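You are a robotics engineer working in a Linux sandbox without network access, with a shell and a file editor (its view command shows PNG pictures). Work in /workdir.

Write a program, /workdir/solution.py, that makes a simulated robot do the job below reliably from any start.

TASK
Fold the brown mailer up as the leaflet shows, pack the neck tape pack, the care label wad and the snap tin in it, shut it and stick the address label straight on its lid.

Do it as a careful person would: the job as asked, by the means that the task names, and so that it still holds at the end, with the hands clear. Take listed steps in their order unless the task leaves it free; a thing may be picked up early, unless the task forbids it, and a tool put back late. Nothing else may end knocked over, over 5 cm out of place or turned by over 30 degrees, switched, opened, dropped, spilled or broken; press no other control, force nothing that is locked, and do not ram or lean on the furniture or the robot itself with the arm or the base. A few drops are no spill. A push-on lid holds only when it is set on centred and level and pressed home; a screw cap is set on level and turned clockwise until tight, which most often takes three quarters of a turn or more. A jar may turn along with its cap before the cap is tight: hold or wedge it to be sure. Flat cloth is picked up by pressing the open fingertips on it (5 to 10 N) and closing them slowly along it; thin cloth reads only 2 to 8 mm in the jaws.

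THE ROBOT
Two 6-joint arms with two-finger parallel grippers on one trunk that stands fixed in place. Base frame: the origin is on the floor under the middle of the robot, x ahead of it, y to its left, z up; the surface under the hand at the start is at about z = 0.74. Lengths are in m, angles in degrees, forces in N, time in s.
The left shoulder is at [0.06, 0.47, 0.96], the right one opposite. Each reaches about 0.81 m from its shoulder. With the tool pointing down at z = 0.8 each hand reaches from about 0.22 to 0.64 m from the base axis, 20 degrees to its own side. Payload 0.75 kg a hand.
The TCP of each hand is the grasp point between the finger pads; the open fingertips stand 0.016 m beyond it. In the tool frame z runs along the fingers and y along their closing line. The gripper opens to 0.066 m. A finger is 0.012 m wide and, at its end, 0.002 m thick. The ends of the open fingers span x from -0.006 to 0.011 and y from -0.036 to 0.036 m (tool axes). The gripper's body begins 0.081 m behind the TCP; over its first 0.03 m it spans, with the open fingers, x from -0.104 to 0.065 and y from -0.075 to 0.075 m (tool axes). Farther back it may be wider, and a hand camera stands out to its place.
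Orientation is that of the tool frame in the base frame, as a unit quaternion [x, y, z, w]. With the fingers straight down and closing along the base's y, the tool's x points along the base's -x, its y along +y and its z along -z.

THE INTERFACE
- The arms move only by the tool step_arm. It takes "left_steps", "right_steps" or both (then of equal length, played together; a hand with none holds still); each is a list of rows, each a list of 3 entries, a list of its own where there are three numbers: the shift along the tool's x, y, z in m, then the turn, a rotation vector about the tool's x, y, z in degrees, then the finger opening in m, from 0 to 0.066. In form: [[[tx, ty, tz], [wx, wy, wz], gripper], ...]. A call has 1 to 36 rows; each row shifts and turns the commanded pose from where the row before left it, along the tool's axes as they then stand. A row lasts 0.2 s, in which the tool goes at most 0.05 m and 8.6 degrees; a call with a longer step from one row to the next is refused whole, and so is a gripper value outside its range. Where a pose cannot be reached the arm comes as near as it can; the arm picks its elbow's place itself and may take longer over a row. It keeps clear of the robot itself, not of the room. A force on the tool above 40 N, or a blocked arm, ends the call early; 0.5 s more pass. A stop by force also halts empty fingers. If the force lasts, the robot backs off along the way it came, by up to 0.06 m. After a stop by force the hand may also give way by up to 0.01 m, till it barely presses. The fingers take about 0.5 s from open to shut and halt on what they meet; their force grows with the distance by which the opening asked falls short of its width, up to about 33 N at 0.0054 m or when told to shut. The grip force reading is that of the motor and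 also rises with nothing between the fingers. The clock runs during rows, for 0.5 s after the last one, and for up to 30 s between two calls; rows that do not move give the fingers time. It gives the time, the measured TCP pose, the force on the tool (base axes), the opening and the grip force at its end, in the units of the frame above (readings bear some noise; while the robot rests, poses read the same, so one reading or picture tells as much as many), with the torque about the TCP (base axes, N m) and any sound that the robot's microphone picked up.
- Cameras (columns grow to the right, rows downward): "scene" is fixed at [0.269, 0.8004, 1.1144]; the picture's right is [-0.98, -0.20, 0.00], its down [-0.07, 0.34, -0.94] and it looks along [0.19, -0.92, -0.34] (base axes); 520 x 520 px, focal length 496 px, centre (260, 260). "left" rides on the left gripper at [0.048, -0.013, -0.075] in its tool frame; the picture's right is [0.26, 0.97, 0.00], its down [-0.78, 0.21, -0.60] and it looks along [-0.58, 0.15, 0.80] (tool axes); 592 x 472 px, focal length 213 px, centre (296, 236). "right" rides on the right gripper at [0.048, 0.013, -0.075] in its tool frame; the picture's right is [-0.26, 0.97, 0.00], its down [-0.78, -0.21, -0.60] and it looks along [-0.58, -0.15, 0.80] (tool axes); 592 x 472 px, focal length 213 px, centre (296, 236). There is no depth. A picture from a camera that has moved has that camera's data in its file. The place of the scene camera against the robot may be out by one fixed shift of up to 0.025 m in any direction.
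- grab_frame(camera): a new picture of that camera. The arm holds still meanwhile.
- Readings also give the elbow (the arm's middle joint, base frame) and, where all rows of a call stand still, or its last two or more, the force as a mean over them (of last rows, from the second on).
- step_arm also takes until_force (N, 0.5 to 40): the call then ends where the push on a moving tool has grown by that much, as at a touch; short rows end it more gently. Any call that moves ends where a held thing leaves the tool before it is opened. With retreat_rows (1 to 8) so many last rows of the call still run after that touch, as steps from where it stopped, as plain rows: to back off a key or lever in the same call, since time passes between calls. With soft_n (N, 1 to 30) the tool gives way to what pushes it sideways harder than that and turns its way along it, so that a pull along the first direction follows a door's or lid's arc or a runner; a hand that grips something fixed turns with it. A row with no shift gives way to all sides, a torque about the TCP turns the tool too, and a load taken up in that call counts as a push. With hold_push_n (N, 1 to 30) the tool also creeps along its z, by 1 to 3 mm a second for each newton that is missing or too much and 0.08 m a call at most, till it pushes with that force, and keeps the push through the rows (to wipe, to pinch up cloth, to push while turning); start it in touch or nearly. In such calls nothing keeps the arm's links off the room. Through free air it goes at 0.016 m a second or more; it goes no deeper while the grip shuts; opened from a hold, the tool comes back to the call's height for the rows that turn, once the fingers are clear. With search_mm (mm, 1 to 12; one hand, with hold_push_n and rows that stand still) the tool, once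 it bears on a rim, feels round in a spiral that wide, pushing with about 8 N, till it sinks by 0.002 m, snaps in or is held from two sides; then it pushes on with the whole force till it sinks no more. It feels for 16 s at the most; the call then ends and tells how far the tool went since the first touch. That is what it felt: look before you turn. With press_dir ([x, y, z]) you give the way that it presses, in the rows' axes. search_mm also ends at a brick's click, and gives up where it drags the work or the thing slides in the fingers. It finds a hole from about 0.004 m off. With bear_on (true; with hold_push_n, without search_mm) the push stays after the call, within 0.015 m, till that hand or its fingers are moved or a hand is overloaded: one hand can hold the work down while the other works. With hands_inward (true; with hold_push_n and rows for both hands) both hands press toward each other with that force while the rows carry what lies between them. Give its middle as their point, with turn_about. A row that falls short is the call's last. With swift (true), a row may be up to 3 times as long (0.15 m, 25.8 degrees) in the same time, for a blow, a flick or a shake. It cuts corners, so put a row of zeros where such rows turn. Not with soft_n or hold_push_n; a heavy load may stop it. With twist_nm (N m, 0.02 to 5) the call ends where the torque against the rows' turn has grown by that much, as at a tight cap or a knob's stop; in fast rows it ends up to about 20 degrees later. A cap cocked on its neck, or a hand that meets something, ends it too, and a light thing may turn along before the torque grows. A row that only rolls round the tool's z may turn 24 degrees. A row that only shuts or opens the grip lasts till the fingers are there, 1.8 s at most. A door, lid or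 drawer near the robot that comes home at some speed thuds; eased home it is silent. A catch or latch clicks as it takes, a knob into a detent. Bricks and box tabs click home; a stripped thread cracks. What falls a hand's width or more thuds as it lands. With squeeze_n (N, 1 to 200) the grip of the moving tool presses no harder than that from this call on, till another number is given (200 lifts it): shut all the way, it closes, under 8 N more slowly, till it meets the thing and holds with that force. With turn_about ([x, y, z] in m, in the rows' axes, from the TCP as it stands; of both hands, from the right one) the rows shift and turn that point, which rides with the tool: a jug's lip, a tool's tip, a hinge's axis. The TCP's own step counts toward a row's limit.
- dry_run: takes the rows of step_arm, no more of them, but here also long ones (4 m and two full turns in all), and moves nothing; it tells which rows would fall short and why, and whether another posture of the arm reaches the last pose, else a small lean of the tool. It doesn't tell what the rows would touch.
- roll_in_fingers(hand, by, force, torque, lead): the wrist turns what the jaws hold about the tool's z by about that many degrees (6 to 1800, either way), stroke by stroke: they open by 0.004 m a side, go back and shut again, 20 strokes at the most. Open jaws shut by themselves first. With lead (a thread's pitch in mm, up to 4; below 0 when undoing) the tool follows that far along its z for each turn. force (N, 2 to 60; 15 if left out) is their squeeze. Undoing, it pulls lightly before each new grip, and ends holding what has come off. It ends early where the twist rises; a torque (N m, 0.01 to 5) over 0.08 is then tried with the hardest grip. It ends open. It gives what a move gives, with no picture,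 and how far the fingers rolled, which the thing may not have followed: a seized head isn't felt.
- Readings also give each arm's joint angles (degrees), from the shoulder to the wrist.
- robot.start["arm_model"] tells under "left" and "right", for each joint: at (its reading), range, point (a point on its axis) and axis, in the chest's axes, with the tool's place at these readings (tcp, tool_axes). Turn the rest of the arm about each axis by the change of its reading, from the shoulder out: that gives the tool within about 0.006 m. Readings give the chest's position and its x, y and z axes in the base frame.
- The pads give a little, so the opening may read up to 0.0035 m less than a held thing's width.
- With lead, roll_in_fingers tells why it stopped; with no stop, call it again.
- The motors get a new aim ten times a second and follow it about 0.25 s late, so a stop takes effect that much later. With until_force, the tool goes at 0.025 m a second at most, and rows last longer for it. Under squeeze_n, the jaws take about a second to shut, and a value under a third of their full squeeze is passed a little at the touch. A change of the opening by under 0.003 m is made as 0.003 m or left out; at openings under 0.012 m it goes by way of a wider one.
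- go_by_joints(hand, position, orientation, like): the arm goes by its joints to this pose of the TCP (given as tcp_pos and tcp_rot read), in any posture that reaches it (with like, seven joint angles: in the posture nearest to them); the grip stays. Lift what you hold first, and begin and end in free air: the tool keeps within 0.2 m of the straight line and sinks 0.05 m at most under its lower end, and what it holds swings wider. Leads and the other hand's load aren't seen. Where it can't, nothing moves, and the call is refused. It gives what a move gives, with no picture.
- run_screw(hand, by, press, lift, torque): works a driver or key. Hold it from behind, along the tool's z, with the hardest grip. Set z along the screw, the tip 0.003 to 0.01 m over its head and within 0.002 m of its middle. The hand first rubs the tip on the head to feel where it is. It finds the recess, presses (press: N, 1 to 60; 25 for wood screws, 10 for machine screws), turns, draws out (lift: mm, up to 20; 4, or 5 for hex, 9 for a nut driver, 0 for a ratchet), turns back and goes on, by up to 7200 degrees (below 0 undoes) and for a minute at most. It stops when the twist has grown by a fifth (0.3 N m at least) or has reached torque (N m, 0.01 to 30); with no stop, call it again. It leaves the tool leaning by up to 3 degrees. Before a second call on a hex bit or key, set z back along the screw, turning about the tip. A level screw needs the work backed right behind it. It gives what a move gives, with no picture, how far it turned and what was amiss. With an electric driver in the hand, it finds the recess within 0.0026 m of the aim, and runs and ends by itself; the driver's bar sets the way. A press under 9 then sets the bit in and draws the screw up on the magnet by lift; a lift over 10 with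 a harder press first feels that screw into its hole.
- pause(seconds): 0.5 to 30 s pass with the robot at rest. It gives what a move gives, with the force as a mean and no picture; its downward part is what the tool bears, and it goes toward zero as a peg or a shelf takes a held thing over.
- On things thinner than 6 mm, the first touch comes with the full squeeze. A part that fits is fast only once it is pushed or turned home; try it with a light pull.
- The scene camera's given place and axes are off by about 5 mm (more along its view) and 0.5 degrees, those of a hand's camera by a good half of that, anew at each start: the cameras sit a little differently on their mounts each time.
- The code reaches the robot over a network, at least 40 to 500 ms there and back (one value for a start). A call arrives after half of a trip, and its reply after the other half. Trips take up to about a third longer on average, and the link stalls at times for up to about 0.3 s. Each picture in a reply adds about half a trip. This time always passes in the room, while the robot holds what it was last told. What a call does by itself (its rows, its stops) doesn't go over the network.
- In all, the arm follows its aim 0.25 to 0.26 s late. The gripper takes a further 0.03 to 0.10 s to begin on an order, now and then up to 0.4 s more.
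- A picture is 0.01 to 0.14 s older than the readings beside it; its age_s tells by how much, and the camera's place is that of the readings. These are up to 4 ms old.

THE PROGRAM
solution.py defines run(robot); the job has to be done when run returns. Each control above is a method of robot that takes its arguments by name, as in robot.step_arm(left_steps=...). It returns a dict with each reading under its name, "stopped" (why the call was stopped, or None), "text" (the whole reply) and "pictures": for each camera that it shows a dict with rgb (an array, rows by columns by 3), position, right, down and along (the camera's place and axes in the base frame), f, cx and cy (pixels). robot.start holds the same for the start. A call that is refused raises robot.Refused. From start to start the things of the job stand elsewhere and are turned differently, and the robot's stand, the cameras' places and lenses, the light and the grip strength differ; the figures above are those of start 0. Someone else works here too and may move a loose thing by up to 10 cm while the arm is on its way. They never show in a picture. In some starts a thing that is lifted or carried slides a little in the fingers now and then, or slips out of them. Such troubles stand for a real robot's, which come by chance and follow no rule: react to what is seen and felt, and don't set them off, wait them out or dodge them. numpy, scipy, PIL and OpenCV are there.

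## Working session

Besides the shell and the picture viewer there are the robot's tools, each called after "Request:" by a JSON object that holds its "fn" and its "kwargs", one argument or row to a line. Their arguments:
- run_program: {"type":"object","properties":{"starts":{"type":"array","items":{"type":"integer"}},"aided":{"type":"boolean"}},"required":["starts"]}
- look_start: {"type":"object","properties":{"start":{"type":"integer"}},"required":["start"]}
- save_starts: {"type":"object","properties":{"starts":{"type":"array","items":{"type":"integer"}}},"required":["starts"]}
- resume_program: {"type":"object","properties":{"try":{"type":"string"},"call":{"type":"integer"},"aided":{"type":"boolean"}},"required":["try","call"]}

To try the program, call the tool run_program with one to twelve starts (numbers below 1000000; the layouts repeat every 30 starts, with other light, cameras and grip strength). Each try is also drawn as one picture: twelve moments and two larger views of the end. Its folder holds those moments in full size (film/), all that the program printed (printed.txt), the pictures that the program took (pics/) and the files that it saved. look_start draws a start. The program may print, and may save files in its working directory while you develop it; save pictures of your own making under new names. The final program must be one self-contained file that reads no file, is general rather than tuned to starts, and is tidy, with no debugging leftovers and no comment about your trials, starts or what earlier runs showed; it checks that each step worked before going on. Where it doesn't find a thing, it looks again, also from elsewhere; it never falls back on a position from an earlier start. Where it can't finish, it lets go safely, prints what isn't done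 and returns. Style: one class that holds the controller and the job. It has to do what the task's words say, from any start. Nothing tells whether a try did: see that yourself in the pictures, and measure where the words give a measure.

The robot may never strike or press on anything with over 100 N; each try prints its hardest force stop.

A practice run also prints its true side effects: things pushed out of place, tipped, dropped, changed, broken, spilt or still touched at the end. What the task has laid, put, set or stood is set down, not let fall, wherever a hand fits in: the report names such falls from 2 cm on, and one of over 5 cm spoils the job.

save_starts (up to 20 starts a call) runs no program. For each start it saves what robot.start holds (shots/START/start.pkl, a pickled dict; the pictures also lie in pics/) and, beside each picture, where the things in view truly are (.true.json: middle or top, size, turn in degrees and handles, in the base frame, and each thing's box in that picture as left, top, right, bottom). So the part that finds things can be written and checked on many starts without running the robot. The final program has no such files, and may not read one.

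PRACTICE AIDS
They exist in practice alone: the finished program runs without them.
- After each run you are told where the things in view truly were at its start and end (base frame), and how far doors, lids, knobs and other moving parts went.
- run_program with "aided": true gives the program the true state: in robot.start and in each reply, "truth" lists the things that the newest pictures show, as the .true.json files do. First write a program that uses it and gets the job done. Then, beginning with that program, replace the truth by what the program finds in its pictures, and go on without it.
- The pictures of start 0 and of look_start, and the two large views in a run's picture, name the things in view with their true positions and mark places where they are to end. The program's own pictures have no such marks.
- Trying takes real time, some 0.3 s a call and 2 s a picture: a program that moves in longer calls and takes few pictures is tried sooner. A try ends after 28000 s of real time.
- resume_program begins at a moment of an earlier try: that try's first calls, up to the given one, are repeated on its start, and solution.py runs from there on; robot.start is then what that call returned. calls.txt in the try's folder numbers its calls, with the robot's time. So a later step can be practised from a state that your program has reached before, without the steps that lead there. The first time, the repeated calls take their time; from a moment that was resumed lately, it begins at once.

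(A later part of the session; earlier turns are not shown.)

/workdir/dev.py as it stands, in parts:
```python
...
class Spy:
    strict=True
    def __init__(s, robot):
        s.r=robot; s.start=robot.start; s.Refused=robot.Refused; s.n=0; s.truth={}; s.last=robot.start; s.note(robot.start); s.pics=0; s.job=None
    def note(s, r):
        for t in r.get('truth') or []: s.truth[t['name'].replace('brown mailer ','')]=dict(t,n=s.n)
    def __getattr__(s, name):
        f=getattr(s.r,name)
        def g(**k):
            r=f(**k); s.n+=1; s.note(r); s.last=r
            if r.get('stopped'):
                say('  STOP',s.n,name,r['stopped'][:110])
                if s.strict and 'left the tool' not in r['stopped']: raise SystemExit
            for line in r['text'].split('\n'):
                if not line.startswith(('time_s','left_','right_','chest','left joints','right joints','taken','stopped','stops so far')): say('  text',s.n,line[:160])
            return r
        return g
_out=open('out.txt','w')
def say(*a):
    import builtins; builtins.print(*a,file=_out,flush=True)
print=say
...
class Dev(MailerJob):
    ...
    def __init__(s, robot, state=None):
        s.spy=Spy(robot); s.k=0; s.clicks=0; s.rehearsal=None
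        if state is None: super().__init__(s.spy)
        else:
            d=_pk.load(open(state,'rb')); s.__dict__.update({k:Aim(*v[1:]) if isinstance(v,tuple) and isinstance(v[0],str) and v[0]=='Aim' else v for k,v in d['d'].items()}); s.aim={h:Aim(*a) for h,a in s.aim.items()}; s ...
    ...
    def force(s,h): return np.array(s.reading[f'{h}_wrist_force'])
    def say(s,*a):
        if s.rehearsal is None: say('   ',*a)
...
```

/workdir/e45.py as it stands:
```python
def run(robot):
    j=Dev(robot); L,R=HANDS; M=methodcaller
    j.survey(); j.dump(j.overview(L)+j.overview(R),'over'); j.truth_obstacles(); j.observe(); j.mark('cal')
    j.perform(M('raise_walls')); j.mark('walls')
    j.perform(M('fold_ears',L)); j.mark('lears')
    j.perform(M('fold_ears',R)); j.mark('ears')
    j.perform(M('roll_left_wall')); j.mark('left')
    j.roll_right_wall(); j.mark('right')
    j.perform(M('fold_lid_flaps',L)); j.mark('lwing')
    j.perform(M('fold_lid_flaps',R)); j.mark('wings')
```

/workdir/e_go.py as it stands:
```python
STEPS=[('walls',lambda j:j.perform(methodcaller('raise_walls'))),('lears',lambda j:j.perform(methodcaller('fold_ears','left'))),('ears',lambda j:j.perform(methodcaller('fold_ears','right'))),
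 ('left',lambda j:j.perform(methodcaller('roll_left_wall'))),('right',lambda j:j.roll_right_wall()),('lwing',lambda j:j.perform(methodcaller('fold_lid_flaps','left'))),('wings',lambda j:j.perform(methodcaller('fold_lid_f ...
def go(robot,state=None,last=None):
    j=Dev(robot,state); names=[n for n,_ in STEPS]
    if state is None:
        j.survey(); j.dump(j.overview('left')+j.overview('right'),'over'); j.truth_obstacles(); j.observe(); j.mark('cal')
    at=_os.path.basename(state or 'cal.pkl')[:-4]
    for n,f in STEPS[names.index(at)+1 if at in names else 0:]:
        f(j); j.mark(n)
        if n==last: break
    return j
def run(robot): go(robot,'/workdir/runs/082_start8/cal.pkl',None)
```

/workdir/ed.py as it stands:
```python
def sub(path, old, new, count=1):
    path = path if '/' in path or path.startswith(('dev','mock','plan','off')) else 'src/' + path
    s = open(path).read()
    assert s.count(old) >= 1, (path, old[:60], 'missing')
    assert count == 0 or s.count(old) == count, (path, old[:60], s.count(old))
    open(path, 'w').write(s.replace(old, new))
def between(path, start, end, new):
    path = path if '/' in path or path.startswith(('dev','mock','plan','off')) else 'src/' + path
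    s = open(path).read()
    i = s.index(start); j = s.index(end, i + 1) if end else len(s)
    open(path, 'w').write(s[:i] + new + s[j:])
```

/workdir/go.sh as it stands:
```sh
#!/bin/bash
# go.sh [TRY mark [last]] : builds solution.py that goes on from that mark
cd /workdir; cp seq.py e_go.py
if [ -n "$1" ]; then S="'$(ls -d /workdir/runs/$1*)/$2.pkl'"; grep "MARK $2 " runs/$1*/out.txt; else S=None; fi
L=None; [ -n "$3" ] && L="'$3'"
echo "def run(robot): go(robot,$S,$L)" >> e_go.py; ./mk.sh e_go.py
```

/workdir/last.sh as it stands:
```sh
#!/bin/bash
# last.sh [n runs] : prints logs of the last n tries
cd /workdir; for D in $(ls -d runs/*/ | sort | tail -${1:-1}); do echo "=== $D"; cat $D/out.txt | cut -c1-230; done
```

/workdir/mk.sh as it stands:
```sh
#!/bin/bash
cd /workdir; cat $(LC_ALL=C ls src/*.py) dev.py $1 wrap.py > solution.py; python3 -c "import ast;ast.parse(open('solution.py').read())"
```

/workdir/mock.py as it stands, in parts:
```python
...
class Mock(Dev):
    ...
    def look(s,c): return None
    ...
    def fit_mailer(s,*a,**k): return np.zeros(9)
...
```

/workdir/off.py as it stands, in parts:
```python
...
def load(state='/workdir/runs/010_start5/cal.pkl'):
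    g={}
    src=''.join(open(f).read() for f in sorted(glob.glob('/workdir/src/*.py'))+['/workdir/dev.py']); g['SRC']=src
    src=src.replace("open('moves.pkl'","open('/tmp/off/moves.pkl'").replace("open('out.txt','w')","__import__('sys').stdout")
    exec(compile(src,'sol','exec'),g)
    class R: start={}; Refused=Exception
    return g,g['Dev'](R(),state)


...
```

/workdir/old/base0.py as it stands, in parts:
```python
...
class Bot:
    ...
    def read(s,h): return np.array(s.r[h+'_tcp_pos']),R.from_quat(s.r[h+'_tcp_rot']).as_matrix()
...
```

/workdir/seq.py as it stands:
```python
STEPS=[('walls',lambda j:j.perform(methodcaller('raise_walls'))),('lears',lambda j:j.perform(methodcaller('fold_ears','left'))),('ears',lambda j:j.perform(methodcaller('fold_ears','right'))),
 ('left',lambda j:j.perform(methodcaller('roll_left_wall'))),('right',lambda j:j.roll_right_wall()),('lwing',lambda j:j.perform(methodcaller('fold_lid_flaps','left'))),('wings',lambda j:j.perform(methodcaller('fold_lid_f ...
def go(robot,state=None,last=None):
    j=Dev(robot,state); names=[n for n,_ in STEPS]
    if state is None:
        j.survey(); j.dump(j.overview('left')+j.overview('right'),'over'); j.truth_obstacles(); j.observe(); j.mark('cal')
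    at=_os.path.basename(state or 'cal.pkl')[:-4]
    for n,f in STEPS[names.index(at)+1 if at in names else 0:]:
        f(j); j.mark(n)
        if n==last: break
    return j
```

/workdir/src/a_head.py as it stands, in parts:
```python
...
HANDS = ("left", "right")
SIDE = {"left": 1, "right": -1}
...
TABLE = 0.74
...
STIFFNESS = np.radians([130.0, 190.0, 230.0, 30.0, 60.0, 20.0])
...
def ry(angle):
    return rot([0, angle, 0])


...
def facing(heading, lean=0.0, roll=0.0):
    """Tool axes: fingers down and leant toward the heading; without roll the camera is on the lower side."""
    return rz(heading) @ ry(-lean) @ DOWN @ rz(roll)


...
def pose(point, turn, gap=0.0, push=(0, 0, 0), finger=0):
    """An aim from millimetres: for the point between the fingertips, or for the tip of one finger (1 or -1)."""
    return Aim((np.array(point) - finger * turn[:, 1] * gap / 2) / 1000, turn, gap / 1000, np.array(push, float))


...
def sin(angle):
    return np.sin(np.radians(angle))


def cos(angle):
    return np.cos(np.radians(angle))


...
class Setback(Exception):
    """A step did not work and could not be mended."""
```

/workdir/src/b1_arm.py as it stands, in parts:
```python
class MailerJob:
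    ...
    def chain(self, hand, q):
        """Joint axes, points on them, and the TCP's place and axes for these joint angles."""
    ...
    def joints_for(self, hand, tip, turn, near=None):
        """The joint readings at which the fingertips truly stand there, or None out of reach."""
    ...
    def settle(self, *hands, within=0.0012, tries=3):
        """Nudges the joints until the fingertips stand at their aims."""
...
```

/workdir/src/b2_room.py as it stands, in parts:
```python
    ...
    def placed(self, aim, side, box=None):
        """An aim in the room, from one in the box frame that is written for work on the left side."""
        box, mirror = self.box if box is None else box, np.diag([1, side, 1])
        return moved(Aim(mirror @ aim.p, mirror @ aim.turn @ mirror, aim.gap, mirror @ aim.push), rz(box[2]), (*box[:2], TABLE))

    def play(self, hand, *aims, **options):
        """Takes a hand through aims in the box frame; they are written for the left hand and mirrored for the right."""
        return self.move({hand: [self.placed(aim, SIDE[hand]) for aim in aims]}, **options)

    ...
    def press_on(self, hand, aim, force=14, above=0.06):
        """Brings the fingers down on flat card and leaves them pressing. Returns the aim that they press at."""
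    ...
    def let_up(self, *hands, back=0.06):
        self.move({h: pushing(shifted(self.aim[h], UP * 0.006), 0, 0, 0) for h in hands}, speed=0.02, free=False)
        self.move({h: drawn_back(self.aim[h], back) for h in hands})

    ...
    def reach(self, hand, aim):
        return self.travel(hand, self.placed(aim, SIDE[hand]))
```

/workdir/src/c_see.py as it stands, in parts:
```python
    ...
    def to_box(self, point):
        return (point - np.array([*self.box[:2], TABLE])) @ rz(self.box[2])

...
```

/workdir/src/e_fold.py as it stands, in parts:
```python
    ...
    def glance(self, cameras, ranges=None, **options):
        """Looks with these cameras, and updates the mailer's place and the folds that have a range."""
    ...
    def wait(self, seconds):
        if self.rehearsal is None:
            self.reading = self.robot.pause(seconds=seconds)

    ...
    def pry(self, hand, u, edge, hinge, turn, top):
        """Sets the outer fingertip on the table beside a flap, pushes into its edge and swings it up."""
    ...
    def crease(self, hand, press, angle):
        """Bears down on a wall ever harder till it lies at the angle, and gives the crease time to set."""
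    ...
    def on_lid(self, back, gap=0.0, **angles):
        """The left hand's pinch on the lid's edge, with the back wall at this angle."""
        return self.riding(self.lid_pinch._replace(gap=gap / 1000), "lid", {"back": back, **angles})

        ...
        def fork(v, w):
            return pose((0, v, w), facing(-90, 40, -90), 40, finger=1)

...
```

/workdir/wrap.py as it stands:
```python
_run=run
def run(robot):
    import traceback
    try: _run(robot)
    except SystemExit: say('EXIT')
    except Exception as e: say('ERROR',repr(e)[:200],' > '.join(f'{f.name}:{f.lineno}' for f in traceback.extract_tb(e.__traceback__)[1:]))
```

View /workdir/dbg/a.png

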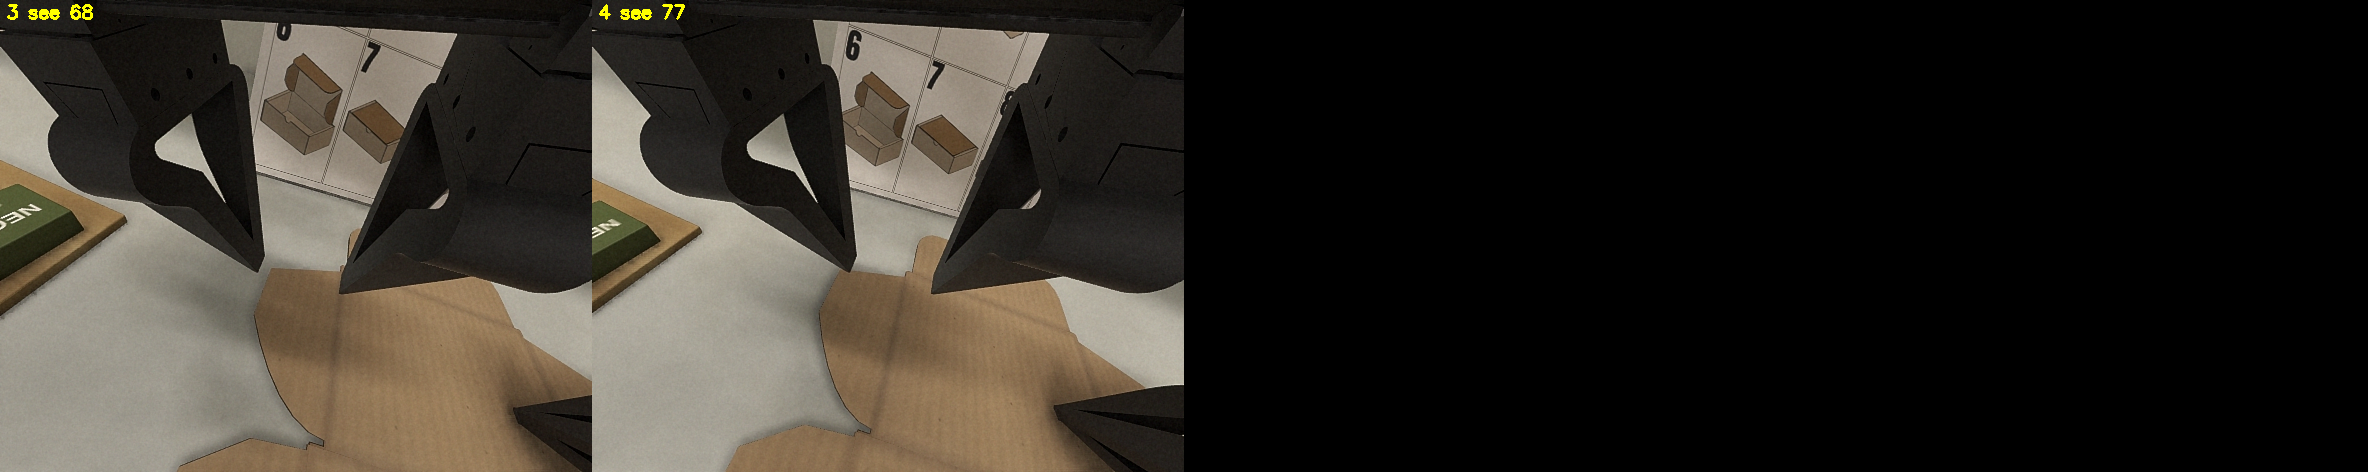

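```bash
cd /workdir && python3 - <<'E'
from ed import *
between('e_fold.py','    def pry(','    def crease(','''    def pry(self, hand, flap, u, edge, hinge, turn):
        """Sets the outer fingertip on the table beside a flap, pushes into its edge and swings it up till it stays ajar."""
        def at(v, w, inward=0.0, down=0.0, slope=0.0):
            return pose((u, v, w), turn, 40, (0, -inward * cos(slope), -inward * sin(slope) - down), finger=1)

        def arc(angle, inward=9.0, down=0.0, radius=edge - hinge - 1.2):
            return at(hinge + radius * cos(angle), table + radius * sin(angle), inward, down, angle)

        for _ in range(4):
            self.reach(hand, at(edge + 7, 45))
            self.glance([hand], radii=(10, 6, 3, 2))
            self.play(hand, at(edge + 5, 7), speed=0.06)
            self.settle(hand)
            self.play(hand, at(edge + 5, 2), at(edge + 5, 2, down=8), speed=0.02, free=False, wait=1)
            tip, axes = self.tip(hand)
            table = 1000 * (tip[2] + SIDE[hand] * axes[2, 1] * 0.02 - TABLE)
            self.play(hand, arc(0, down=8), speed=0.02, free=False, wait=1)
            self.play(hand, arc(0, down=5), arc(0, down=2.5), arc(0), arc(3), *map(arc, np.linspace(10, 62, 6)),
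                      speed=0.05, free=False)
            self.play(hand, arc(57, 0, 0, edge - hinge + 20), speed=0.05, free=False)
            self.angles[flap] = 20
            self.glance([hand], {flap: (0, 45)})
            if self.angles[flap] > 14:
                return
        raise Setback(f"the {flap} flap did not lift")

''')
between('e_fold.py','        self.pry("left", 183','    def on_lid(','''        self.pry("left", "left wing", 183, 136.3, 81.6, ry(-8) @ facing(-90, 14, -90))
        self.let_up("right")

''')
between('e_fold.py','        self.pry(hand, 0, 224.7','        self.play(hand, fork(250','''        self.pry(hand, f"{hand} inner", 0, 224.7, 160, facing(-90, 14, -90))
''')
E
python3 mock.py e45.py 2>&1 | cut -c1-200 | grep 'pry\|FAIL\|ok\|Error'; ./go.sh 082 cal
```

```text
mock ok
MARK cal call 50 t 79.5
```

Request:
{"fn": "resume_program", "kwargs": {
  "try": "082_start8",
  "call": 50,
  "aided": true
}}

```text
start 8: the program ran to its end; ended at 460 s after 182 calls; force stops 1, the hardest at 40 N; side effects: tp box is still touched; picture: runs/084_start8/film.png
truly, at the start (base frame, m): brown mailer middle [0.306, -0.032, 0.741], turned -86.0 degrees; neck tape pack middle [0.463, 0.302, 0.756], turned 174.0 degrees; brown mailer inside top [0.31, -0.031, 0.743], turned -86.0 degrees; care label wad middle [0.471, 0.439, 0.757], turned -179.0 degrees; snap tin middle [0.463, 0.373, 0.757], turned 177.0 degrees; address label middle [0.412, -0.296, 0.816], turned -70.0 degrees; trim board middle [0.467, 0.37, 0.744], turned 177.0 degrees; brown mailer back wall middle [0.394, -0.026, 0.741], turned to -0.0 degrees (shut 90.0, open 0.0); brown mailer right back ear middle [0.4, -0.141, 0.741], turned to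 0.0 degrees (shut 90.0, open 0.0); brown mailer right outer wall middle [0.314, -0.156, 0.741], turned to -0.0 degrees (shut 90.0, open 0.0); brown mailer lid middle [0.48, -0.021, 0.741], turned to -0.0 degrees (shut 90.0, open 0.0); brown mailer front wall middle [0.219, -0.037, 0.741], turned to 0.0 degrees (shut 90.0, open 0.0); brown mailer left back ear middle [0.385, 0.089, 0.741], turned to 0.0 degrees (shut 90.0, open 0.0); brown mailer left outer wall middle [0.298, 0.093, 0.741], turned to -0.0 degrees (shut 90.0, open 0.0); brown mailer right wall top middle [0.317, -0.191, 0.741], turned to 0.0 degrees (shut 90.0, open 0.0); brown mailer right lid wing middle [0.488, -0.126, 0.741], turned to 0.0 degrees (shut 90.0, open 0.0)
truly, at the end (base frame, m): brown mailer middle [0.318, 0.009, 0.741], turned -91.0 degrees; neck tape pack middle [0.463, 0.302, 0.756], turned 174.0 degrees; brown mailer inside top [0.322, 0.009, 0.743], turned -91.0 degrees; care label wad middle [0.471, 0.439, 0.757], turned -179.0 degrees; snap tin middle [0.463, 0.373, 0.757], turned 177.0 degrees; address label middle [0.412, -0.296, 0.816], turned -70.0 degrees; brown mailer left inner wall middle [0.319, 0.203, 0.742], turned to 0.0 degrees (shut 90.0, open 0.0); brown mailer left wall top middle [0.319, 0.169, 0.742], turned to -0.0 degrees (shut 90.0, open 0.0); brown mailer right back ear middle [0.349, -0.083, 0.772], turned to 86.1 degrees (shut 90.0, open 0.0); brown mailer right front ear middle [0.283, -0.082, 0.773], turned to 85.8 degrees (shut 90.0, open 0.0); brown mailer back wall middle [0.375, 0.009, 0.773], turned to 88.7 degrees (shut 90.0, open 0.0); brown mailer front wall middle [0.259, 0.01, 0.773], turned to 85.6 degrees (shut 90.0, open 0.0); brown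 mailer right outer wall middle [0.316, -0.116, 0.742], turned to 0.2 degrees (shut 90.0, open 0.0); brown mailer left outer wall middle [0.319, 0.134, 0.742], turned to 0.0 degrees (shut 90.0, open 0.0); brown mailer right wall top middle [0.316, -0.151, 0.742], turned to 0.4 degrees (shut 90.0, open 0.0); brown mailer left back ear middle [0.351, 0.1, 0.772], turned to 86.5 degrees (shut 90.0, open 0.0)
truly, parts that move: brown mailer back wall turns from 90 (shut) to 0 (open) degrees: -0 at the start, -0 to 158.5 on the way, 88.7 at the end; brown mailer right back ear turns from 90 (shut) to 0 (open) degrees: 0 at the start, -35.2 to 144.8 on the way, 86.1 at the end; brown mailer right outer wall turns from 90 (shut) to 0 (open) degrees: -0 at the start, -2.5 to 0.4 on the way, 0.2 at the end; brown mailer lid turns from 90 (shut) to 0 (open) degrees: -0 at the start, -54.5 to 8.4 on the way, -30.1 at the end; brown mailer front wall turns from 90 (shut) to 0 (open) degrees: 0 at the start, 0 to 146.8 on the way, 85.6 at the end; brown mailer left back ear turns from 90 (shut) to 0 (open) degrees: 0 at the start, -68.6 to 145.5 on the way, 86.5 at the end; brown mailer left outer wall turns from 90 (shut) to 0 (open) degrees: -0 at the start, -1.7 to 1.3 on the way, 0 at the end; brown mailer right wall top turns from 90 (shut) to 0 (open) degrees: 0 at the start, -0.1 to 2.1 on the way, 0.4 at the end
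```

```bash
cd /workdir && ./last.sh | tail -n +7
```

```text
      fit [318.7  23.    1.6] {}
[77] see box [0.32, 0.026, 0.742] 0 t0 lw=1 | l[178.7 104.2  69.4] F[10 -8 -3] r[161.  -33.5   6.5] F[ 3  3 16]
      fit [319.3  23.8   0.7] {'left wing': 2.1}
[79] see box [0.32, 0.026, 0.742] 0 t0 lw=1 | l[181.7 123.5  49.4] F[ 2 -2  3] r[160.8 -33.1   6.5] F[ 3  4 17]
      fit [319.5  23.4   0.8] {}
[86] see box [0.321, 0.026, 0.742] 0 t0 lw=25 | l[182.1 104.1  71.3] F[10 -7 -2] r[161.5 -33.    7. ] F[ 2  1 16]
      fit [319.7  23.6   0.4] {'left wing': 24.9}
    pinch lid's wing 2.0
[101] up box [0.319, 0.027, 0.741] 1 t0 B=89 L=-1 lw=20 | l[ 50.2 102.4 126.8] F[ 8 -2 -4] r[-33.1 -27.6   5.6] F[ 0  1 15]
[104] see box [0.319, 0.027, 0.741] 1 t0 B=45 L=1 lw=22 | l[117.2  99.6 108.7] F[-3  2  3] r[-30.6 -28.9   5.6] F[-1  2 15]
      fit [316.6  25.5   1.6] {'back': 58.3}
    pinch lid 2.2
[108] see box [0.323, 0.024, 0.742] -2 t0 B=68 L=-1 lw=9 | l[ 99.3  75.  104.5] F[ 8 -1 -1] r[-31.7 -28.8   5.5] F[ 0 -1 16]
      fit [321.   22.5  -1.5] {'back': 68.0}
[113] 138 box [0.31, 0.012, 0.741] -3 t0 F=1 B=129 L=-6 lw=4 | l[-18.5  62.6  91.1] F[-2  0 15] r[ -19.9 -190.6  170.2] F[ 4  5 -2]
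[117] see box [0.331, 0.013, 0.848] -2 t17 F=1 B=56 L=-1 lw=4 | l[150.3  78.  157.2] F[-8  3  1] r[-129.7  -37.7  193.7] F[ 0 -8  1]
      fit [319.5   9.1  -0.5] {'floor': 19.2, 'back': 55.9, 'lift': 89.7}
    pinch front wall 2.7
[122] 105 box [0.331, 0.016, 0.742] -3 t0 F=100 B=60 L=-3 lw=4 | l[126.1  78.8  95.6] F[10 -2 -4] r[-41.3 -38.6  48.5] F[-3 -9  6]
    crease 8 6.48062593450871 [-5.6 -6.3  7.5]
    crease 10 4.744612220406785 [-8.9 -6.1 11.8]
    crease 12 3.7904814872208314 [-8.5 -4.5 16.3]
    crease 14 2.5340354523324393 [-8.9 -5.2 19.3]
    crease 16 1.8314202226654697 [-8.1 -4.6 24.8]
[133] front deep box [0.342, 0.014, 0.742] -2 t0 F=141 B=66 L=-8 lw=3 | l[128.   78.8 100.1] F[ 5  2 -3] r[ 16.3 -38.2  25.4] F[-3 -3  4]
    crease 8 36.46494113761145 [-3.1  7.  30. ]
    crease 10 21.011567040050473 [-3.4 -1.4 18. ]
    crease 12 17.29270864470889 [-3.9 -1.1 22.3]
    crease 14 13.827619776772714 [-7.6 -3.5 24.2]
    crease 16 10.70587690714897 [-5.5 -2.4 26.4]
    crease 18 7.979832405050735 [-4.5  0.2 30.1]
    crease 20 0.3565750929028777 [-4.3 -6.7 27.5]
[148] back deep box [0.311, 0.01, 0.742] -4 t0 F=85 B=157 L=-53 lw=2 | l[-17.7  75.7  71.5] F[-3  0  6] r[ -21.4 -191.2  170.3] F[ 2  2 -1]
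[155] see box [0.32, 0.009, 0.741] -1 t0 F=85? B=83? L=-26? lw=11 | l[-18.8 194.2 169.3] F[ 5 -4 -1] r[ -19.5 -187.4  171.4] F[ 2  3 -1]
      fit [317.5   5.3  -0.5] {'front': 84.5, 'back': 84.3, 'lid': -27.8, 'left front ear': -7.5, 'left back ear': -38.4, 'right front ear': -7.3, 'right back ear': -33.9}
MARK walls call 155 t 272.7
    STAGE operator.methodcaller('fold_ears', 'left') [ 0.3  0.  -0.5] {'card': 36, 'way': 48, 'left room': 9, 'left ease': 10, 'right room': 46, 'right ease': 19}
    pinch back ear 1.8
[167] ear box [0.318, 0.009, 0.742] 0 t1 F=85? B=85 L=-29 lw=11 | l[39.3 65.6 39.6] F[-3  6  3] r[  -0.3 -166.9    3.5] F[ 0  1 12]
    pinch front ear 1.8
[178] ear box [0.32, 0.008, 0.742] -1 t0 F=88 B=89 L=-29? lw=11? | l[-38.1  63.6  41.2] F[-2  7  6] r[  -0.3 -167.8    3.1] F[ 0  1 12]
[188] see box [0.319, 0.008, 0.742] -1 t0 F=85? B=89? L=-29? lw=11 | l[-19.  190.9 169.1] F[ 4 -4 -2] r[ -18.2 -189.5  171.6] F[ 7  4 -2]
      fit [317.3   4.9  -0.4] {'front': 85.1, 'back': 90.7, 'lid': -30.3, 'left front ear': 92.8, 'left back ear': 89.1}
MARK lears call 188 t 355.0
    STAGE operator.methodcaller('fold_ears', 'right') [ 0.3  0.  -0.4] {'card': 36, 'way': 48, 'left room': 55, 'left ease': 20, 'right room': 10, 'right ease': 10}
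    pinch back ear 1.8
[200] ear box [0.318, 0.008, 0.742] -1 t0 F=85? B=87 L=-29 lw=11? rw=1 | l[  0.4 164.6   4.7] F[ 2 -1 14] r[ 37.7 -61.1  41.3] F[-3 -1  3]
    pinch front ear 1.8
[211] ear box [0.319, 0.007, 0.743] -1 t0 F=88 B=89 L=-29? lw=10? rw=1? | l[ -0.1 164.3   4.7] F[ 2 -2 14] r[-38.9 -60.6  41. ] F[0 1 0]
[221] see box [0.318, 0.009, 0.742] -1 t0 F=86? B=89? L=-30? lw=10 rw=1 | l[-17.2 190.3 169.9] F[ 4 -4 -1] r[ -17.  -190.8  169.7] F[6 4 0]
      fit [315.3   6.4  -0.3] {'front': 85.5, 'back': 90.1, 'lid': -31.9, 'right front ear': 74.7, 'right back ear': 75.5}
MARK ears call 221 t 437.1
    STAGE operator.methodcaller('roll_left_wall') [ 0.3  0.  -0.3] {'card': 38, 'way': 50, 'left room': 42, 'left ease': 12, 'right room': 30, 'right ease': 19}
[228] see box [0.318, 0.009, 0.741] -1 t0 F=86 B=89 L=-30? lw=10? rw=1? | l[  0.  211.3  50.6] F[-5  6  1] r[  2.4 -39.1   2.7] F[ 1  0 14]
      fit [317.1   6.1  -0.1] {}
  STOP 232 step_arm stopped in row 3 (left hand): the force on the tool passed its limit at 40 N (the readings are from after the 
EXIT
```

```bash
cd /workdir && sed -n 172,184p runs/084_start8/calls.txt | cut -c1-100 | tr '\n' ';'; cat runs/084_start8/printed.txt | tail -5 | cut -c1-300; python3 - <<'E'
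from ed import *
sub('dev.py',"""            if r.get('stopped'):
""","""            if s.job is not None and name!='grab_frame': s.job.trace(r,name,k)
            if r.get('stopped'):
""")
sub('dev.py',"s.k=0; s.clicks=0; s.rehearsal=None","s.k=0; s.clicks=0; s.rehearsal=None; s.spy.job=s")
open('dev.py','a').write('''    def trace(s,r,name,k):
        import traceback
        s.reading=r; fn=[f.name for f in traceback.extract_stack() if f.name not in('g','send','move','play','play_both','trace','run','go','<lambda>','perform','<module>','reach')][-2:]
        o=f"{s.spy.n} t{r['time_s']:.0f} {'>'.join(fn)} "
        for h in HANDS:
            if f'{h}_steps' in k or k.get('hand')==h or name=='pause':
                p,t=s.tip(h); o+=f"{h[0]}x{len(k.get(h+'_steps',()))} {1000*s.to_box(p)} F{np.round(s.force(h)).astype(int)} g{1000*r[h+'_finger_gap']:.1f} "
        _trace.write(o+(r['stopped'] or '')[:200]+'\\n'); _trace.flush()
_trace=open('trace.txt','w')
''')
sub('off.py','''.replace("open('out.txt','w')"''','''.replace("open('trace.txt'","open('/tmp/off/trace.txt'").replace("open('out.txt','w')"''')
s=open('dev.py').read(); s=s.replace("_trace=open('trace.txt','w')\n",''); s=s.replace("_out=open(","_trace=open('trace.txt','w')\n_out=open("); open('dev.py','w').write(s)
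E
cat > t5.py <<'E'
from off import load
import numpy as np
g,j=load('/workdir/runs/084_start8/ears.pkl'); globals().update({k:v for k,v in g.items() if not k.startswith('_') and k not in('print','say')})
for u,e,t in ((0,224.7,facing(-90,14,-90)),(183,136.3,ry(-8)@facing(-90,14,-90))):
    a=j.placed(pose((u,e+5,2),t,40,finger=1),1); q=j.joints_for('left',a.p,a.turn); print(q, j.trim['left'])
    ax,pt=j.chain('left',q)[:2]; J=np.cross(ax,a.p-pt); C=J.T@np.diag(1/np.degrees(STIFFNESS))@J; print(np.round(C*1000,2).tolist(), np.round(np.linalg.inv(C)/1000,2).tolist())
    fr=np.array([0.19,1,0.45,0.18,0.27,0.17]); print('friction mm',np.round(J*np.radians(fr)[:,None]*1000,1).tolist())
E
python3 t5.py
```

```text
172 317.6 s step_arm;173 319.3 s step_arm;174 320.6 s step_arm;175 326.0 s step_arm;176 336.7 s pause;177 336.8 s grab_frame;178 337.0 s grab_frame;179 340.2 s step_arm;180 341.1 s step_arm;181 342.3 s step_arm;182 343.6 s step_arm;183 344.6 s step_arm;184 346.1 s step_arm;[ 39.   23.  126.3  24.9  22.9  13.1] [[-0.1  0.2 -0.3  0.4  0.1 -0. ]
 [-0.1 -0.  -0.3  0.3  0.1 -0.3]]
[[1.92, -0.21, 0.65], [-0.21, 1.24, -0.55], [0.65, -0.55, 0.84]] [[0.73, -0.18, -0.68], [-0.18, 1.18, 0.91], [-0.68, 0.91, 2.31]]
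friction mm [[-0.8, -0.9, 0.0], [-2.9, 2.3, -6.3], [-2.8, 2.3, -1.5], [-0.1, -0.2, 0.1], [-1.0, 0.3, -0.1], [-0.0, -0.0, 0.0]]
[36.3 45.9 79.5  8.4 39.  26.3] [[-0.1  0.2 -0.3  0.4  0.1 -0. ]
 [-0.1 -0.  -0.3  0.3  0.1 -0.3]]
[[2.17, 0.72, 1.02], [0.72, 2.39, -0.8], [1.02, -0.8, 2.07]] [[0.93, -0.5, -0.65], [-0.5, 0.75, 0.54], [-0.65, 0.54, 1.02]]
friction mm [[-1.1, -1.5, 0.0], [-3.0, 2.2, -9.7], [-2.4, 1.8, -2.3], [-0.2, -0.4, 0.0], [-0.8, 0.5, -0.2], [-0.0, -0.0, -0.0]]
```

```bash
cd /workdir && ./go.sh 084 ears left; sed -i 's/    strict=True/    strict=True/' dev.py
```

```text
MARK ears call 221 t 437.1
```

Request:
{"fn": "resume_program", "kwargs": {
  "try": "084_start8",
  "call": 221,
  "aided": true
}}

```text
start 8: the program ran to its end; ended at 459 s after 10 calls; force stops 1, the hardest at 40 N; side effects: tp box is still touched; picture: runs/085_start8/film.png
truly, at the start (base frame, m): brown mailer middle [0.306, -0.032, 0.741], turned -86.0 degrees; neck tape pack middle [0.463, 0.302, 0.756], turned 174.0 degrees; brown mailer inside top [0.31, -0.031, 0.743], turned -86.0 degrees; care label wad middle [0.471, 0.439, 0.757], turned -179.0 degrees; snap tin middle [0.463, 0.373, 0.757], turned 177.0 degrees; address label middle [0.412, -0.296, 0.816], turned -70.0 degrees; trim board middle [0.467, 0.37, 0.744], turned 177.0 degrees; brown mailer back wall middle [0.394, -0.026, 0.741], turned to -0.0 degrees (shut 90.0, open 0.0); brown mailer right back ear middle [0.4, -0.141, 0.741], turned to 0.0 degrees (shut 90.0, open 0.0); brown mailer right outer wall middle [0.314, -0.156, 0.741], turned to -0.0 degrees (shut 90.0, open 0.0); brown mailer lid middle [0.48, -0.021, 0.741], turned to -0.0 degrees (shut 90.0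, open 0.0); brown mailer front wall middle [0.219, -0.037, 0.741], turned to 0.0 degrees (shut 90.0, open 0.0); brown mailer left back ear middle [0.385, 0.089, 0.741], turned to 0.0 degrees (shut 90.0, open 0.0); brown mailer left outer wall middle [0.298, 0.093, 0.741], turned to -0.0 degrees (shut 90.0, open 0.0); brown mailer right wall top middle [0.317, -0.191, 0.741], turned to 0.0 degrees (shut 90.0, open 0.0); brown mailer right lid wing middle [0.488, -0.126, 0.741], turned to 0.0 degrees (shut 90.0, open 0.0)
truly, at the end (base frame, m): brown mailer middle [0.318, 0.009, 0.741], turned -91.0 degrees; neck tape pack middle [0.463, 0.302, 0.756], turned 174.0 degrees; brown mailer inside top [0.322, 0.009, 0.743], turned -91.0 degrees; care label wad middle [0.471, 0.439, 0.757], turned -179.0 degrees; snap tin middle [0.463, 0.373, 0.757], turned 177.0 degrees; address label middle [0.412, -0.296, 0.816], turned -70.0 degrees; brown mailer left inner wall middle [0.319, 0.203, 0.742], turned to 0.0 degrees (shut 90.0, open 0.0); brown mailer left wall top middle [0.319, 0.169, 0.742], turned to -0.0 degrees (shut 90.0, open 0.0); brown mailer right back ear middle [0.349, -0.083, 0.772], turned to 86.1 degrees (shut 90.0, open 0.0); brown mailer right front ear middle [0.283, -0.082, 0.773], turned to 85.8 degrees (shut 90.0, open 0.0); brown mailer back wall middle [0.375, 0.009, 0.773], turned to 88.7 degrees (shut 90.0, open 0.0); brown mailer front wall middle [0.259, 0.01, 0.773], turned to 85.6 degrees (shut 90.0, open 0.0); brown mailer right outer wall middle [0.316, -0.116, 0.742], turned to 0.2 degrees (shut 90.0, open 0.0); brown mailer left outer wall middle [0.319, 0.134, 0.742], turned to 0.0 degrees (shut 90.0, open 0.0); brown mailer right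 wall top middle [0.316, -0.151, 0.742], turned to 0.4 degrees (shut 90.0, open 0.0); brown mailer left back ear middle [0.351, 0.1, 0.772], turned to 86.5 degrees (shut 90.0, open 0.0)
truly, parts that move: brown mailer back wall turns from 90 (shut) to 0 (open) degrees: -0 at the start, -0 to 158.5 on the way, 88.7 at the end; brown mailer right back ear turns from 90 (shut) to 0 (open) degrees: 0 at the start, -35.2 to 144.8 on the way, 86.1 at the end; brown mailer right outer wall turns from 90 (shut) to 0 (open) degrees: -0 at the start, -2.5 to 0.4 on the way, 0.2 at the end; brown mailer lid turns from 90 (shut) to 0 (open) degrees: -0 at the start, -54.5 to 8.4 on the way, -30.1 at the end; brown mailer front wall turns from 90 (shut) to 0 (open) degrees: 0 at the start, 0 to 146.8 on the way, 85.6 at the end; brown mailer left back ear turns from 90 (shut) to 0 (open) degrees: 0 at the start, -68.6 to 145.5 on the way, 86.5 at the end; brown mailer left outer wall turns from 90 (shut) to 0 (open) degrees: -0 at the start, -1.7 to 1.3 on the way, 0 at the end; brown mailer right wall top turns from 90 (shut) to 0 (open) degrees: 0 at the start, -0.1 to 2.1 on the way, 0.4 at the end
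```

```bash
cd /workdir && ./last.sh; head -20 runs/085*/trace.txt | cut -c1-250
```

```text
=== runs/085_start8/
    STAGE operator.methodcaller('roll_left_wall') [ 0.3  0.  -0.3] {'card': 38, 'way': 50, 'left room': 42, 'left ease': 12, 'right room': 30, 'right ease': 19}
[228] see box [0.318, 0.009, 0.741] -1 t0 F=86 B=89 L=-30? lw=10? rw=1? | l[ -0.  210.9  50.6] F[-5  4  2] r[  2.  -39.2   2.6] F[ 1  2 13]
      fit [317.1   6.2  -0. ] {}
  STOP 231 step_arm stopped in row 3 (left hand): the force on the tool passed its limit at 40 N (the readings are from after the 
EXIT
222 t440 stand_by>travel lx2 [-18.2 190.3 170.8] F[ 6 -5 -1] g65.9 
223 t447 press_on>travel rx31 [ -8.4 -43.   61. ] F[-4 -9  1] g0.0 
224 t448 roll_left_wall>press_on rx4 [  4.2 -37.7   7.6] F[-3 -7  2] g0.0 
225 t449 roll_left_wall>press_on rx2 [  4.  -39.1   2.6] F[ 1  3 21] g0.0 
226 t450 press_on>relax rx1 [  4.1 -39.2   2.8] F[ 0  1 12] g0.0 
227 t454 pry>travel lx16 [  0.7 210.7  50.6] F[-5  4  2] g39.9 
229 t456 raise_side>pry lx4 [ -0.2 211.   12. ] F[-2  1  3] g39.9 
230 t457 raise_side>pry lx4 [  0.2 210.8   5.7] F[ 2  1 15] g39.6 
231 t459 raise_side>pry lx3 [  1.  208.6   5.9] F[ 3 -2 -1] g39.9 stopped in row 3 (left hand): the force on the tool passed its limit at 40 N (the readings are from after the stop); the commanded pose is now the measured one
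```

```bash
cd /workdir && cat > e46.py <<'E'
def run(robot):
    j=Dev(robot,'/workdir/runs/082_start8/cal.pkl'); hand='left'
    j.press_on("right", pose((165, 30, 0), facing(-55, 33)), 15)
    u,edge,hinge=183,136.3,81.6
    def rep(tag):
        v=j.look(hand); tip,axes=j.tip(hand); f=1000*j.to_box(tip+axes[:,1]*0.02); a=j.spy.truth['left lid wing']['now']
        say(f"  {tag} fin v{f[1]:.1f} w{f[2]-table:.1f} wing {a:.1f} edge w{54.7*sin(a):.1f} v{81.6+54.7*cos(a):.1f} F{j.force(hand).round()}")
    for lean,inward,down in ((14,8,4),(14,12,4),(3,8,4),(3,12,4),(28,10,4),(14,8,8)):
        turn=ry(-8)@facing(-90,lean,-90); say('lean',lean,inward,down)
        def at(v, w, inward=0.0, down=0.0, slope=0.0):
            return pose((u, v, w), turn, 40, (0, -inward * cos(slope), -inward * sin(slope) - down), finger=1)
        def arc(angle, inward=inward, down=0.0, radius=edge - hinge - 1.2):
            return at(hinge + radius * cos(angle), table + radius * sin(angle), inward, down, angle)
        j.reach(hand, at(edge + 7, 45)); j.fit_mailer([j.look(hand)],radii=(10,6,3,2))
        j.play(hand, at(edge + 5, 7), speed=0.06); j.settle(hand)
        j.play(hand, at(edge + 5, 2), at(edge + 5, 2, down=8), speed=0.02, free=False, wait=1)
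        tip, axes = j.tip(hand); table = 1000 * (tip[2] + axes[2, 1] * 0.02 - TABLE); say('  table',round(table,1))
        j.play(hand, arc(0, down=down), speed=0.02, free=False, wait=1); rep('in')
        j.play(hand, arc(0, down=2.5), arc(0), speed=0.05, free=False); rep('0')
        j.play(hand, arc(3), arc(9), speed=0.05, free=False); rep('9')
        j.wait(2); rep('9w')
        j.play(hand, arc(3), arc(0), at(edge+8,3),at(edge+8,30), speed=0.05, free=False); rep('off')
E
./mk.sh e46.py
```

```text
(no output)
```

Request:
{"fn": "resume_program", "kwargs": {
  "try": "082_start8",
  "call": 50,
  "aided": true
}}

```text
start 8: the program ran to its end; ended at 182 s after 98 calls; force stops 0; side effects: tp box lid is still touched; picture: runs/086_start8/film.png
truly, at the start (base frame, m): brown mailer middle [0.306, -0.032, 0.741], turned -86.0 degrees; neck tape pack middle [0.463, 0.302, 0.756], turned 174.0 degrees; brown mailer inside top [0.31, -0.031, 0.743], turned -86.0 degrees; care label wad middle [0.471, 0.439, 0.757], turned -179.0 degrees; snap tin middle [0.463, 0.373, 0.757], turned 177.0 degrees; address label middle [0.412, -0.296, 0.816], turned -70.0 degrees; trim board middle [0.467, 0.37, 0.744], turned 177.0 degrees; brown mailer back wall middle [0.394, -0.026, 0.741], turned to -0.0 degrees (shut 90.0, open 0.0); brown mailer right back ear middle [0.4, -0.141, 0.741], turned to 0.0 degrees (shut 90.0, open 0.0); brown mailer right outer wall middle [0.314, -0.156, 0.741], turned to -0.0 degrees (shut 90.0, open 0.0); brown mailer lid middle [0.48, -0.021, 0.741], turned to -0.0 degrees (shut 90.0, open 0.0); brown mailer front wall middle [0.219, -0.037, 0.741], turned to 0.0 degrees (shut 90.0, open 0.0); brown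 mailer left back ear middle [0.385, 0.089, 0.741], turned to 0.0 degrees (shut 90.0, open 0.0); brown mailer left outer wall middle [0.298, 0.093, 0.741], turned to -0.0 degrees (shut 90.0, open 0.0); brown mailer right wall top middle [0.317, -0.191, 0.741], turned to 0.0 degrees (shut 90.0, open 0.0); brown mailer right lid wing middle [0.488, -0.126, 0.741], turned to 0.0 degrees (shut 90.0, open 0.0)
truly, at the end (base frame, m): brown mailer middle [0.316, -0.026, 0.742], turned -92.0 degrees; neck tape pack middle [0.463, 0.302, 0.756], turned 174.0 degrees; brown mailer inside top [0.32, -0.026, 0.743], turned -92.0 degrees; care label wad middle [0.471, 0.439, 0.757], turned -179.0 degrees; snap tin middle [0.463, 0.373, 0.757], turned 177.0 degrees; address label middle [0.412, -0.296, 0.816], turned -70.0 degrees; brown mailer lid middle [0.49, -0.032, 0.741], turned to 0.0 degrees (shut 90.0, open 0.0); brown mailer left lid wing middle [0.494, 0.073, 0.742], turned to 1.2 degrees (shut 90.0, open 0.0); brown mailer right lid wing middle [0.487, -0.137, 0.742], turned to 0.1 degrees (shut 90.0, open 0.0); brown mailer back wall middle [0.404, -0.029, 0.741], turned to -0.0 degrees (shut 90.0, open 0.0); brown mailer right back ear middle [0.399, -0.144, 0.742], turned to 0.0 degrees (shut 90.0, open 0.0); brown mailer left back ear middle [0.407, 0.086, 0.742], turned to 0.0 degrees (shut 90.0, open 0.0); brown mailer tuck flap middle [0.573, -0.035, 0.742], turned to 0.0 degrees (shut 90.0, open 0.0); brown mailer right outer wall middle [0.312, -0.151, 0.742], turned to 0.0 degrees (shut 90.0, open 0.0); brown mailer left outer wall middle [0.32, 0.099, 0.742], turned to 0.0 degrees (shut 90.0, open 0.0); brown mailer left wall top middle [0.322, 0.134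, 0.742], turned to -0.0 degrees (shut 90.0, open 0.0)
truly, parts that move: brown mailer back wall turns from 90 (shut) to 0 (open) degrees: -0 at the start, -0 to -0 on the way, -0 at the end; brown mailer right back ear turns from 90 (shut) to 0 (open) degrees: 0 at the start, 0 to 0 on the way, 0 at the end; brown mailer right outer wall turns from 90 (shut) to 0 (open) degrees: -0 at the start, -0 to -0 on the way, 0 at the end; brown mailer lid turns from 90 (shut) to 0 (open) degrees: -0 at the start, -0 to -0 on the way, 0 at the end; brown mailer front wall turns from 90 (shut) to 0 (open) degrees: 0 at the start, 0 to 0 on the way, 0 at the end; brown mailer left back ear turns from 90 (shut) to 0 (open) degrees: 0 at the start, 0 to 0 on the way, 0 at the end; brown mailer left outer wall turns from 90 (shut) to 0 (open) degrees: -0 at the start, -0 to -0 on the way, 0 at the end; brown mailer right wall top turns from 90 (shut) to 0 (open) degrees: 0 at the start, 0 to 0 on the way, 0 at the end
```

```bash
cd /workdir && ./last.sh
```

```text
=== runs/086_start8/
lean 14 8 4
  table 2.1
  in fin v133.0 w5.8 wing 3.3 edge w3.1 v136.2 F[-7. 19. -1.]
  0 fin v131.3 w9.3 wing 6.4 edge w6.1 v136.0 F[-6. 17. -1.]
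  9 fin v130.9 w13.1 wing 10.6 edge w10.1 v135.4 F[ 2.  8. -5.]
  9w fin v130.2 w14.6 wing 12.0 edge w11.4 v135.1 F[ 3.  7. -5.]
  off fin v144.7 w29.8 wing 0.8 edge w0.8 v136.3 F[ 0. -0. -5.]
lean 14 12 4
  table 2.3
  in fin v132.3 w5.5 wing 5.0 edge w4.8 v136.1 F[-8. 22. -1.]
  0 fin v131.3 w7.2 wing 6.9 edge w6.6 v135.9 F[ 0. 18. -2.]
  9 fin v130.9 w10.7 wing 10.8 edge w10.2 v135.3 F[ 3. 12. -4.]
  9w fin v130.4 w12.3 wing 12.3 edge w11.7 v135.0 F[ 4. 13. -3.]
  off fin v144.2 w29.0 wing 0.7 edge w0.7 v136.3 F[ 2. -1. -5.]
lean 3 8 4
  table 2.3
  in fin v114.3 w10.7 wing 0.5 edge w0.5 v136.3 F[-5.  6. -2.]
  0 fin v113.1 w12.4 wing 0.5 edge w0.5 v136.3 F[-3.  4. -3.]
  9 fin v113.7 w12.8 wing 0.5 edge w0.5 v136.3 F[ 0.  0. -5.]
  9w fin v113.2 w15.3 wing 0.5 edge w0.5 v136.3 F[-2.  3. -3.]
  off fin v144.0 w29.4 wing 0.0 edge w0.0 v136.3 F[ 0. -1. -4.]
lean 3 12 4
  table 2.1
  in fin v131.2 w7.6 wing 7.2 edge w6.9 v135.9 F[-10.  26.   1.]
  0 fin v130.1 w9.2 wing 8.7 edge w8.3 v135.7 F[ 4. 15. -0.]
  9 fin v130.5 w10.9 wing 10.6 edge w10.1 v135.4 F[ 5. 13. -4.]
  9w fin v130.0 w12.5 wing 12.3 edge w11.7 v135.0 F[ 5. 12. -4.]
  off fin v144.0 w28.0 wing 0.6 edge w0.6 v136.3 F[-1. -0. -4.]
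lean 28 10 4
  table 2.6
  in fin v135.6 w1.8 wing 0.6 edge w0.6 v136.3 F[-6. 17. -1.]
  0 fin v134.1 w4.1 wing 3.1 edge w3.0 v136.2 F[-4. 18. -2.]
  9 fin v134.7 w6.1 wing 5.1 edge w4.9 v136.1 F[ 7.  9. -5.]
  9w fin v134.1 w7.0 wing 6.0 edge w5.7 v136.0 F[ 6.  9. -4.]
  off fin v143.6 w27.7 wing 1.2 edge w1.1 v136.3 F[ 6. -4. -4.]
lean 14 8 8
  table 2.4
  in fin v137.0 w0.3 wing 1.2 edge w1.1 v136.3 F[-12.  22.  17.]
  0 fin v134.5 w0.6 wing 1.6 edge w1.5 v136.3 F[-3. 15. -3.]
  9 fin v134.5 w4.3 wing 5.1 edge w4.9 v136.1 F[-1. 13. -5.]
  9w fin v134.2 w5.8 wing 7.0 edge w6.7 v135.9 F[ 0. 13. -4.]
  off fin v146.0 w29.7 wing 1.2 edge w1.1 v136.3 F[-1.  2. -5.]
```

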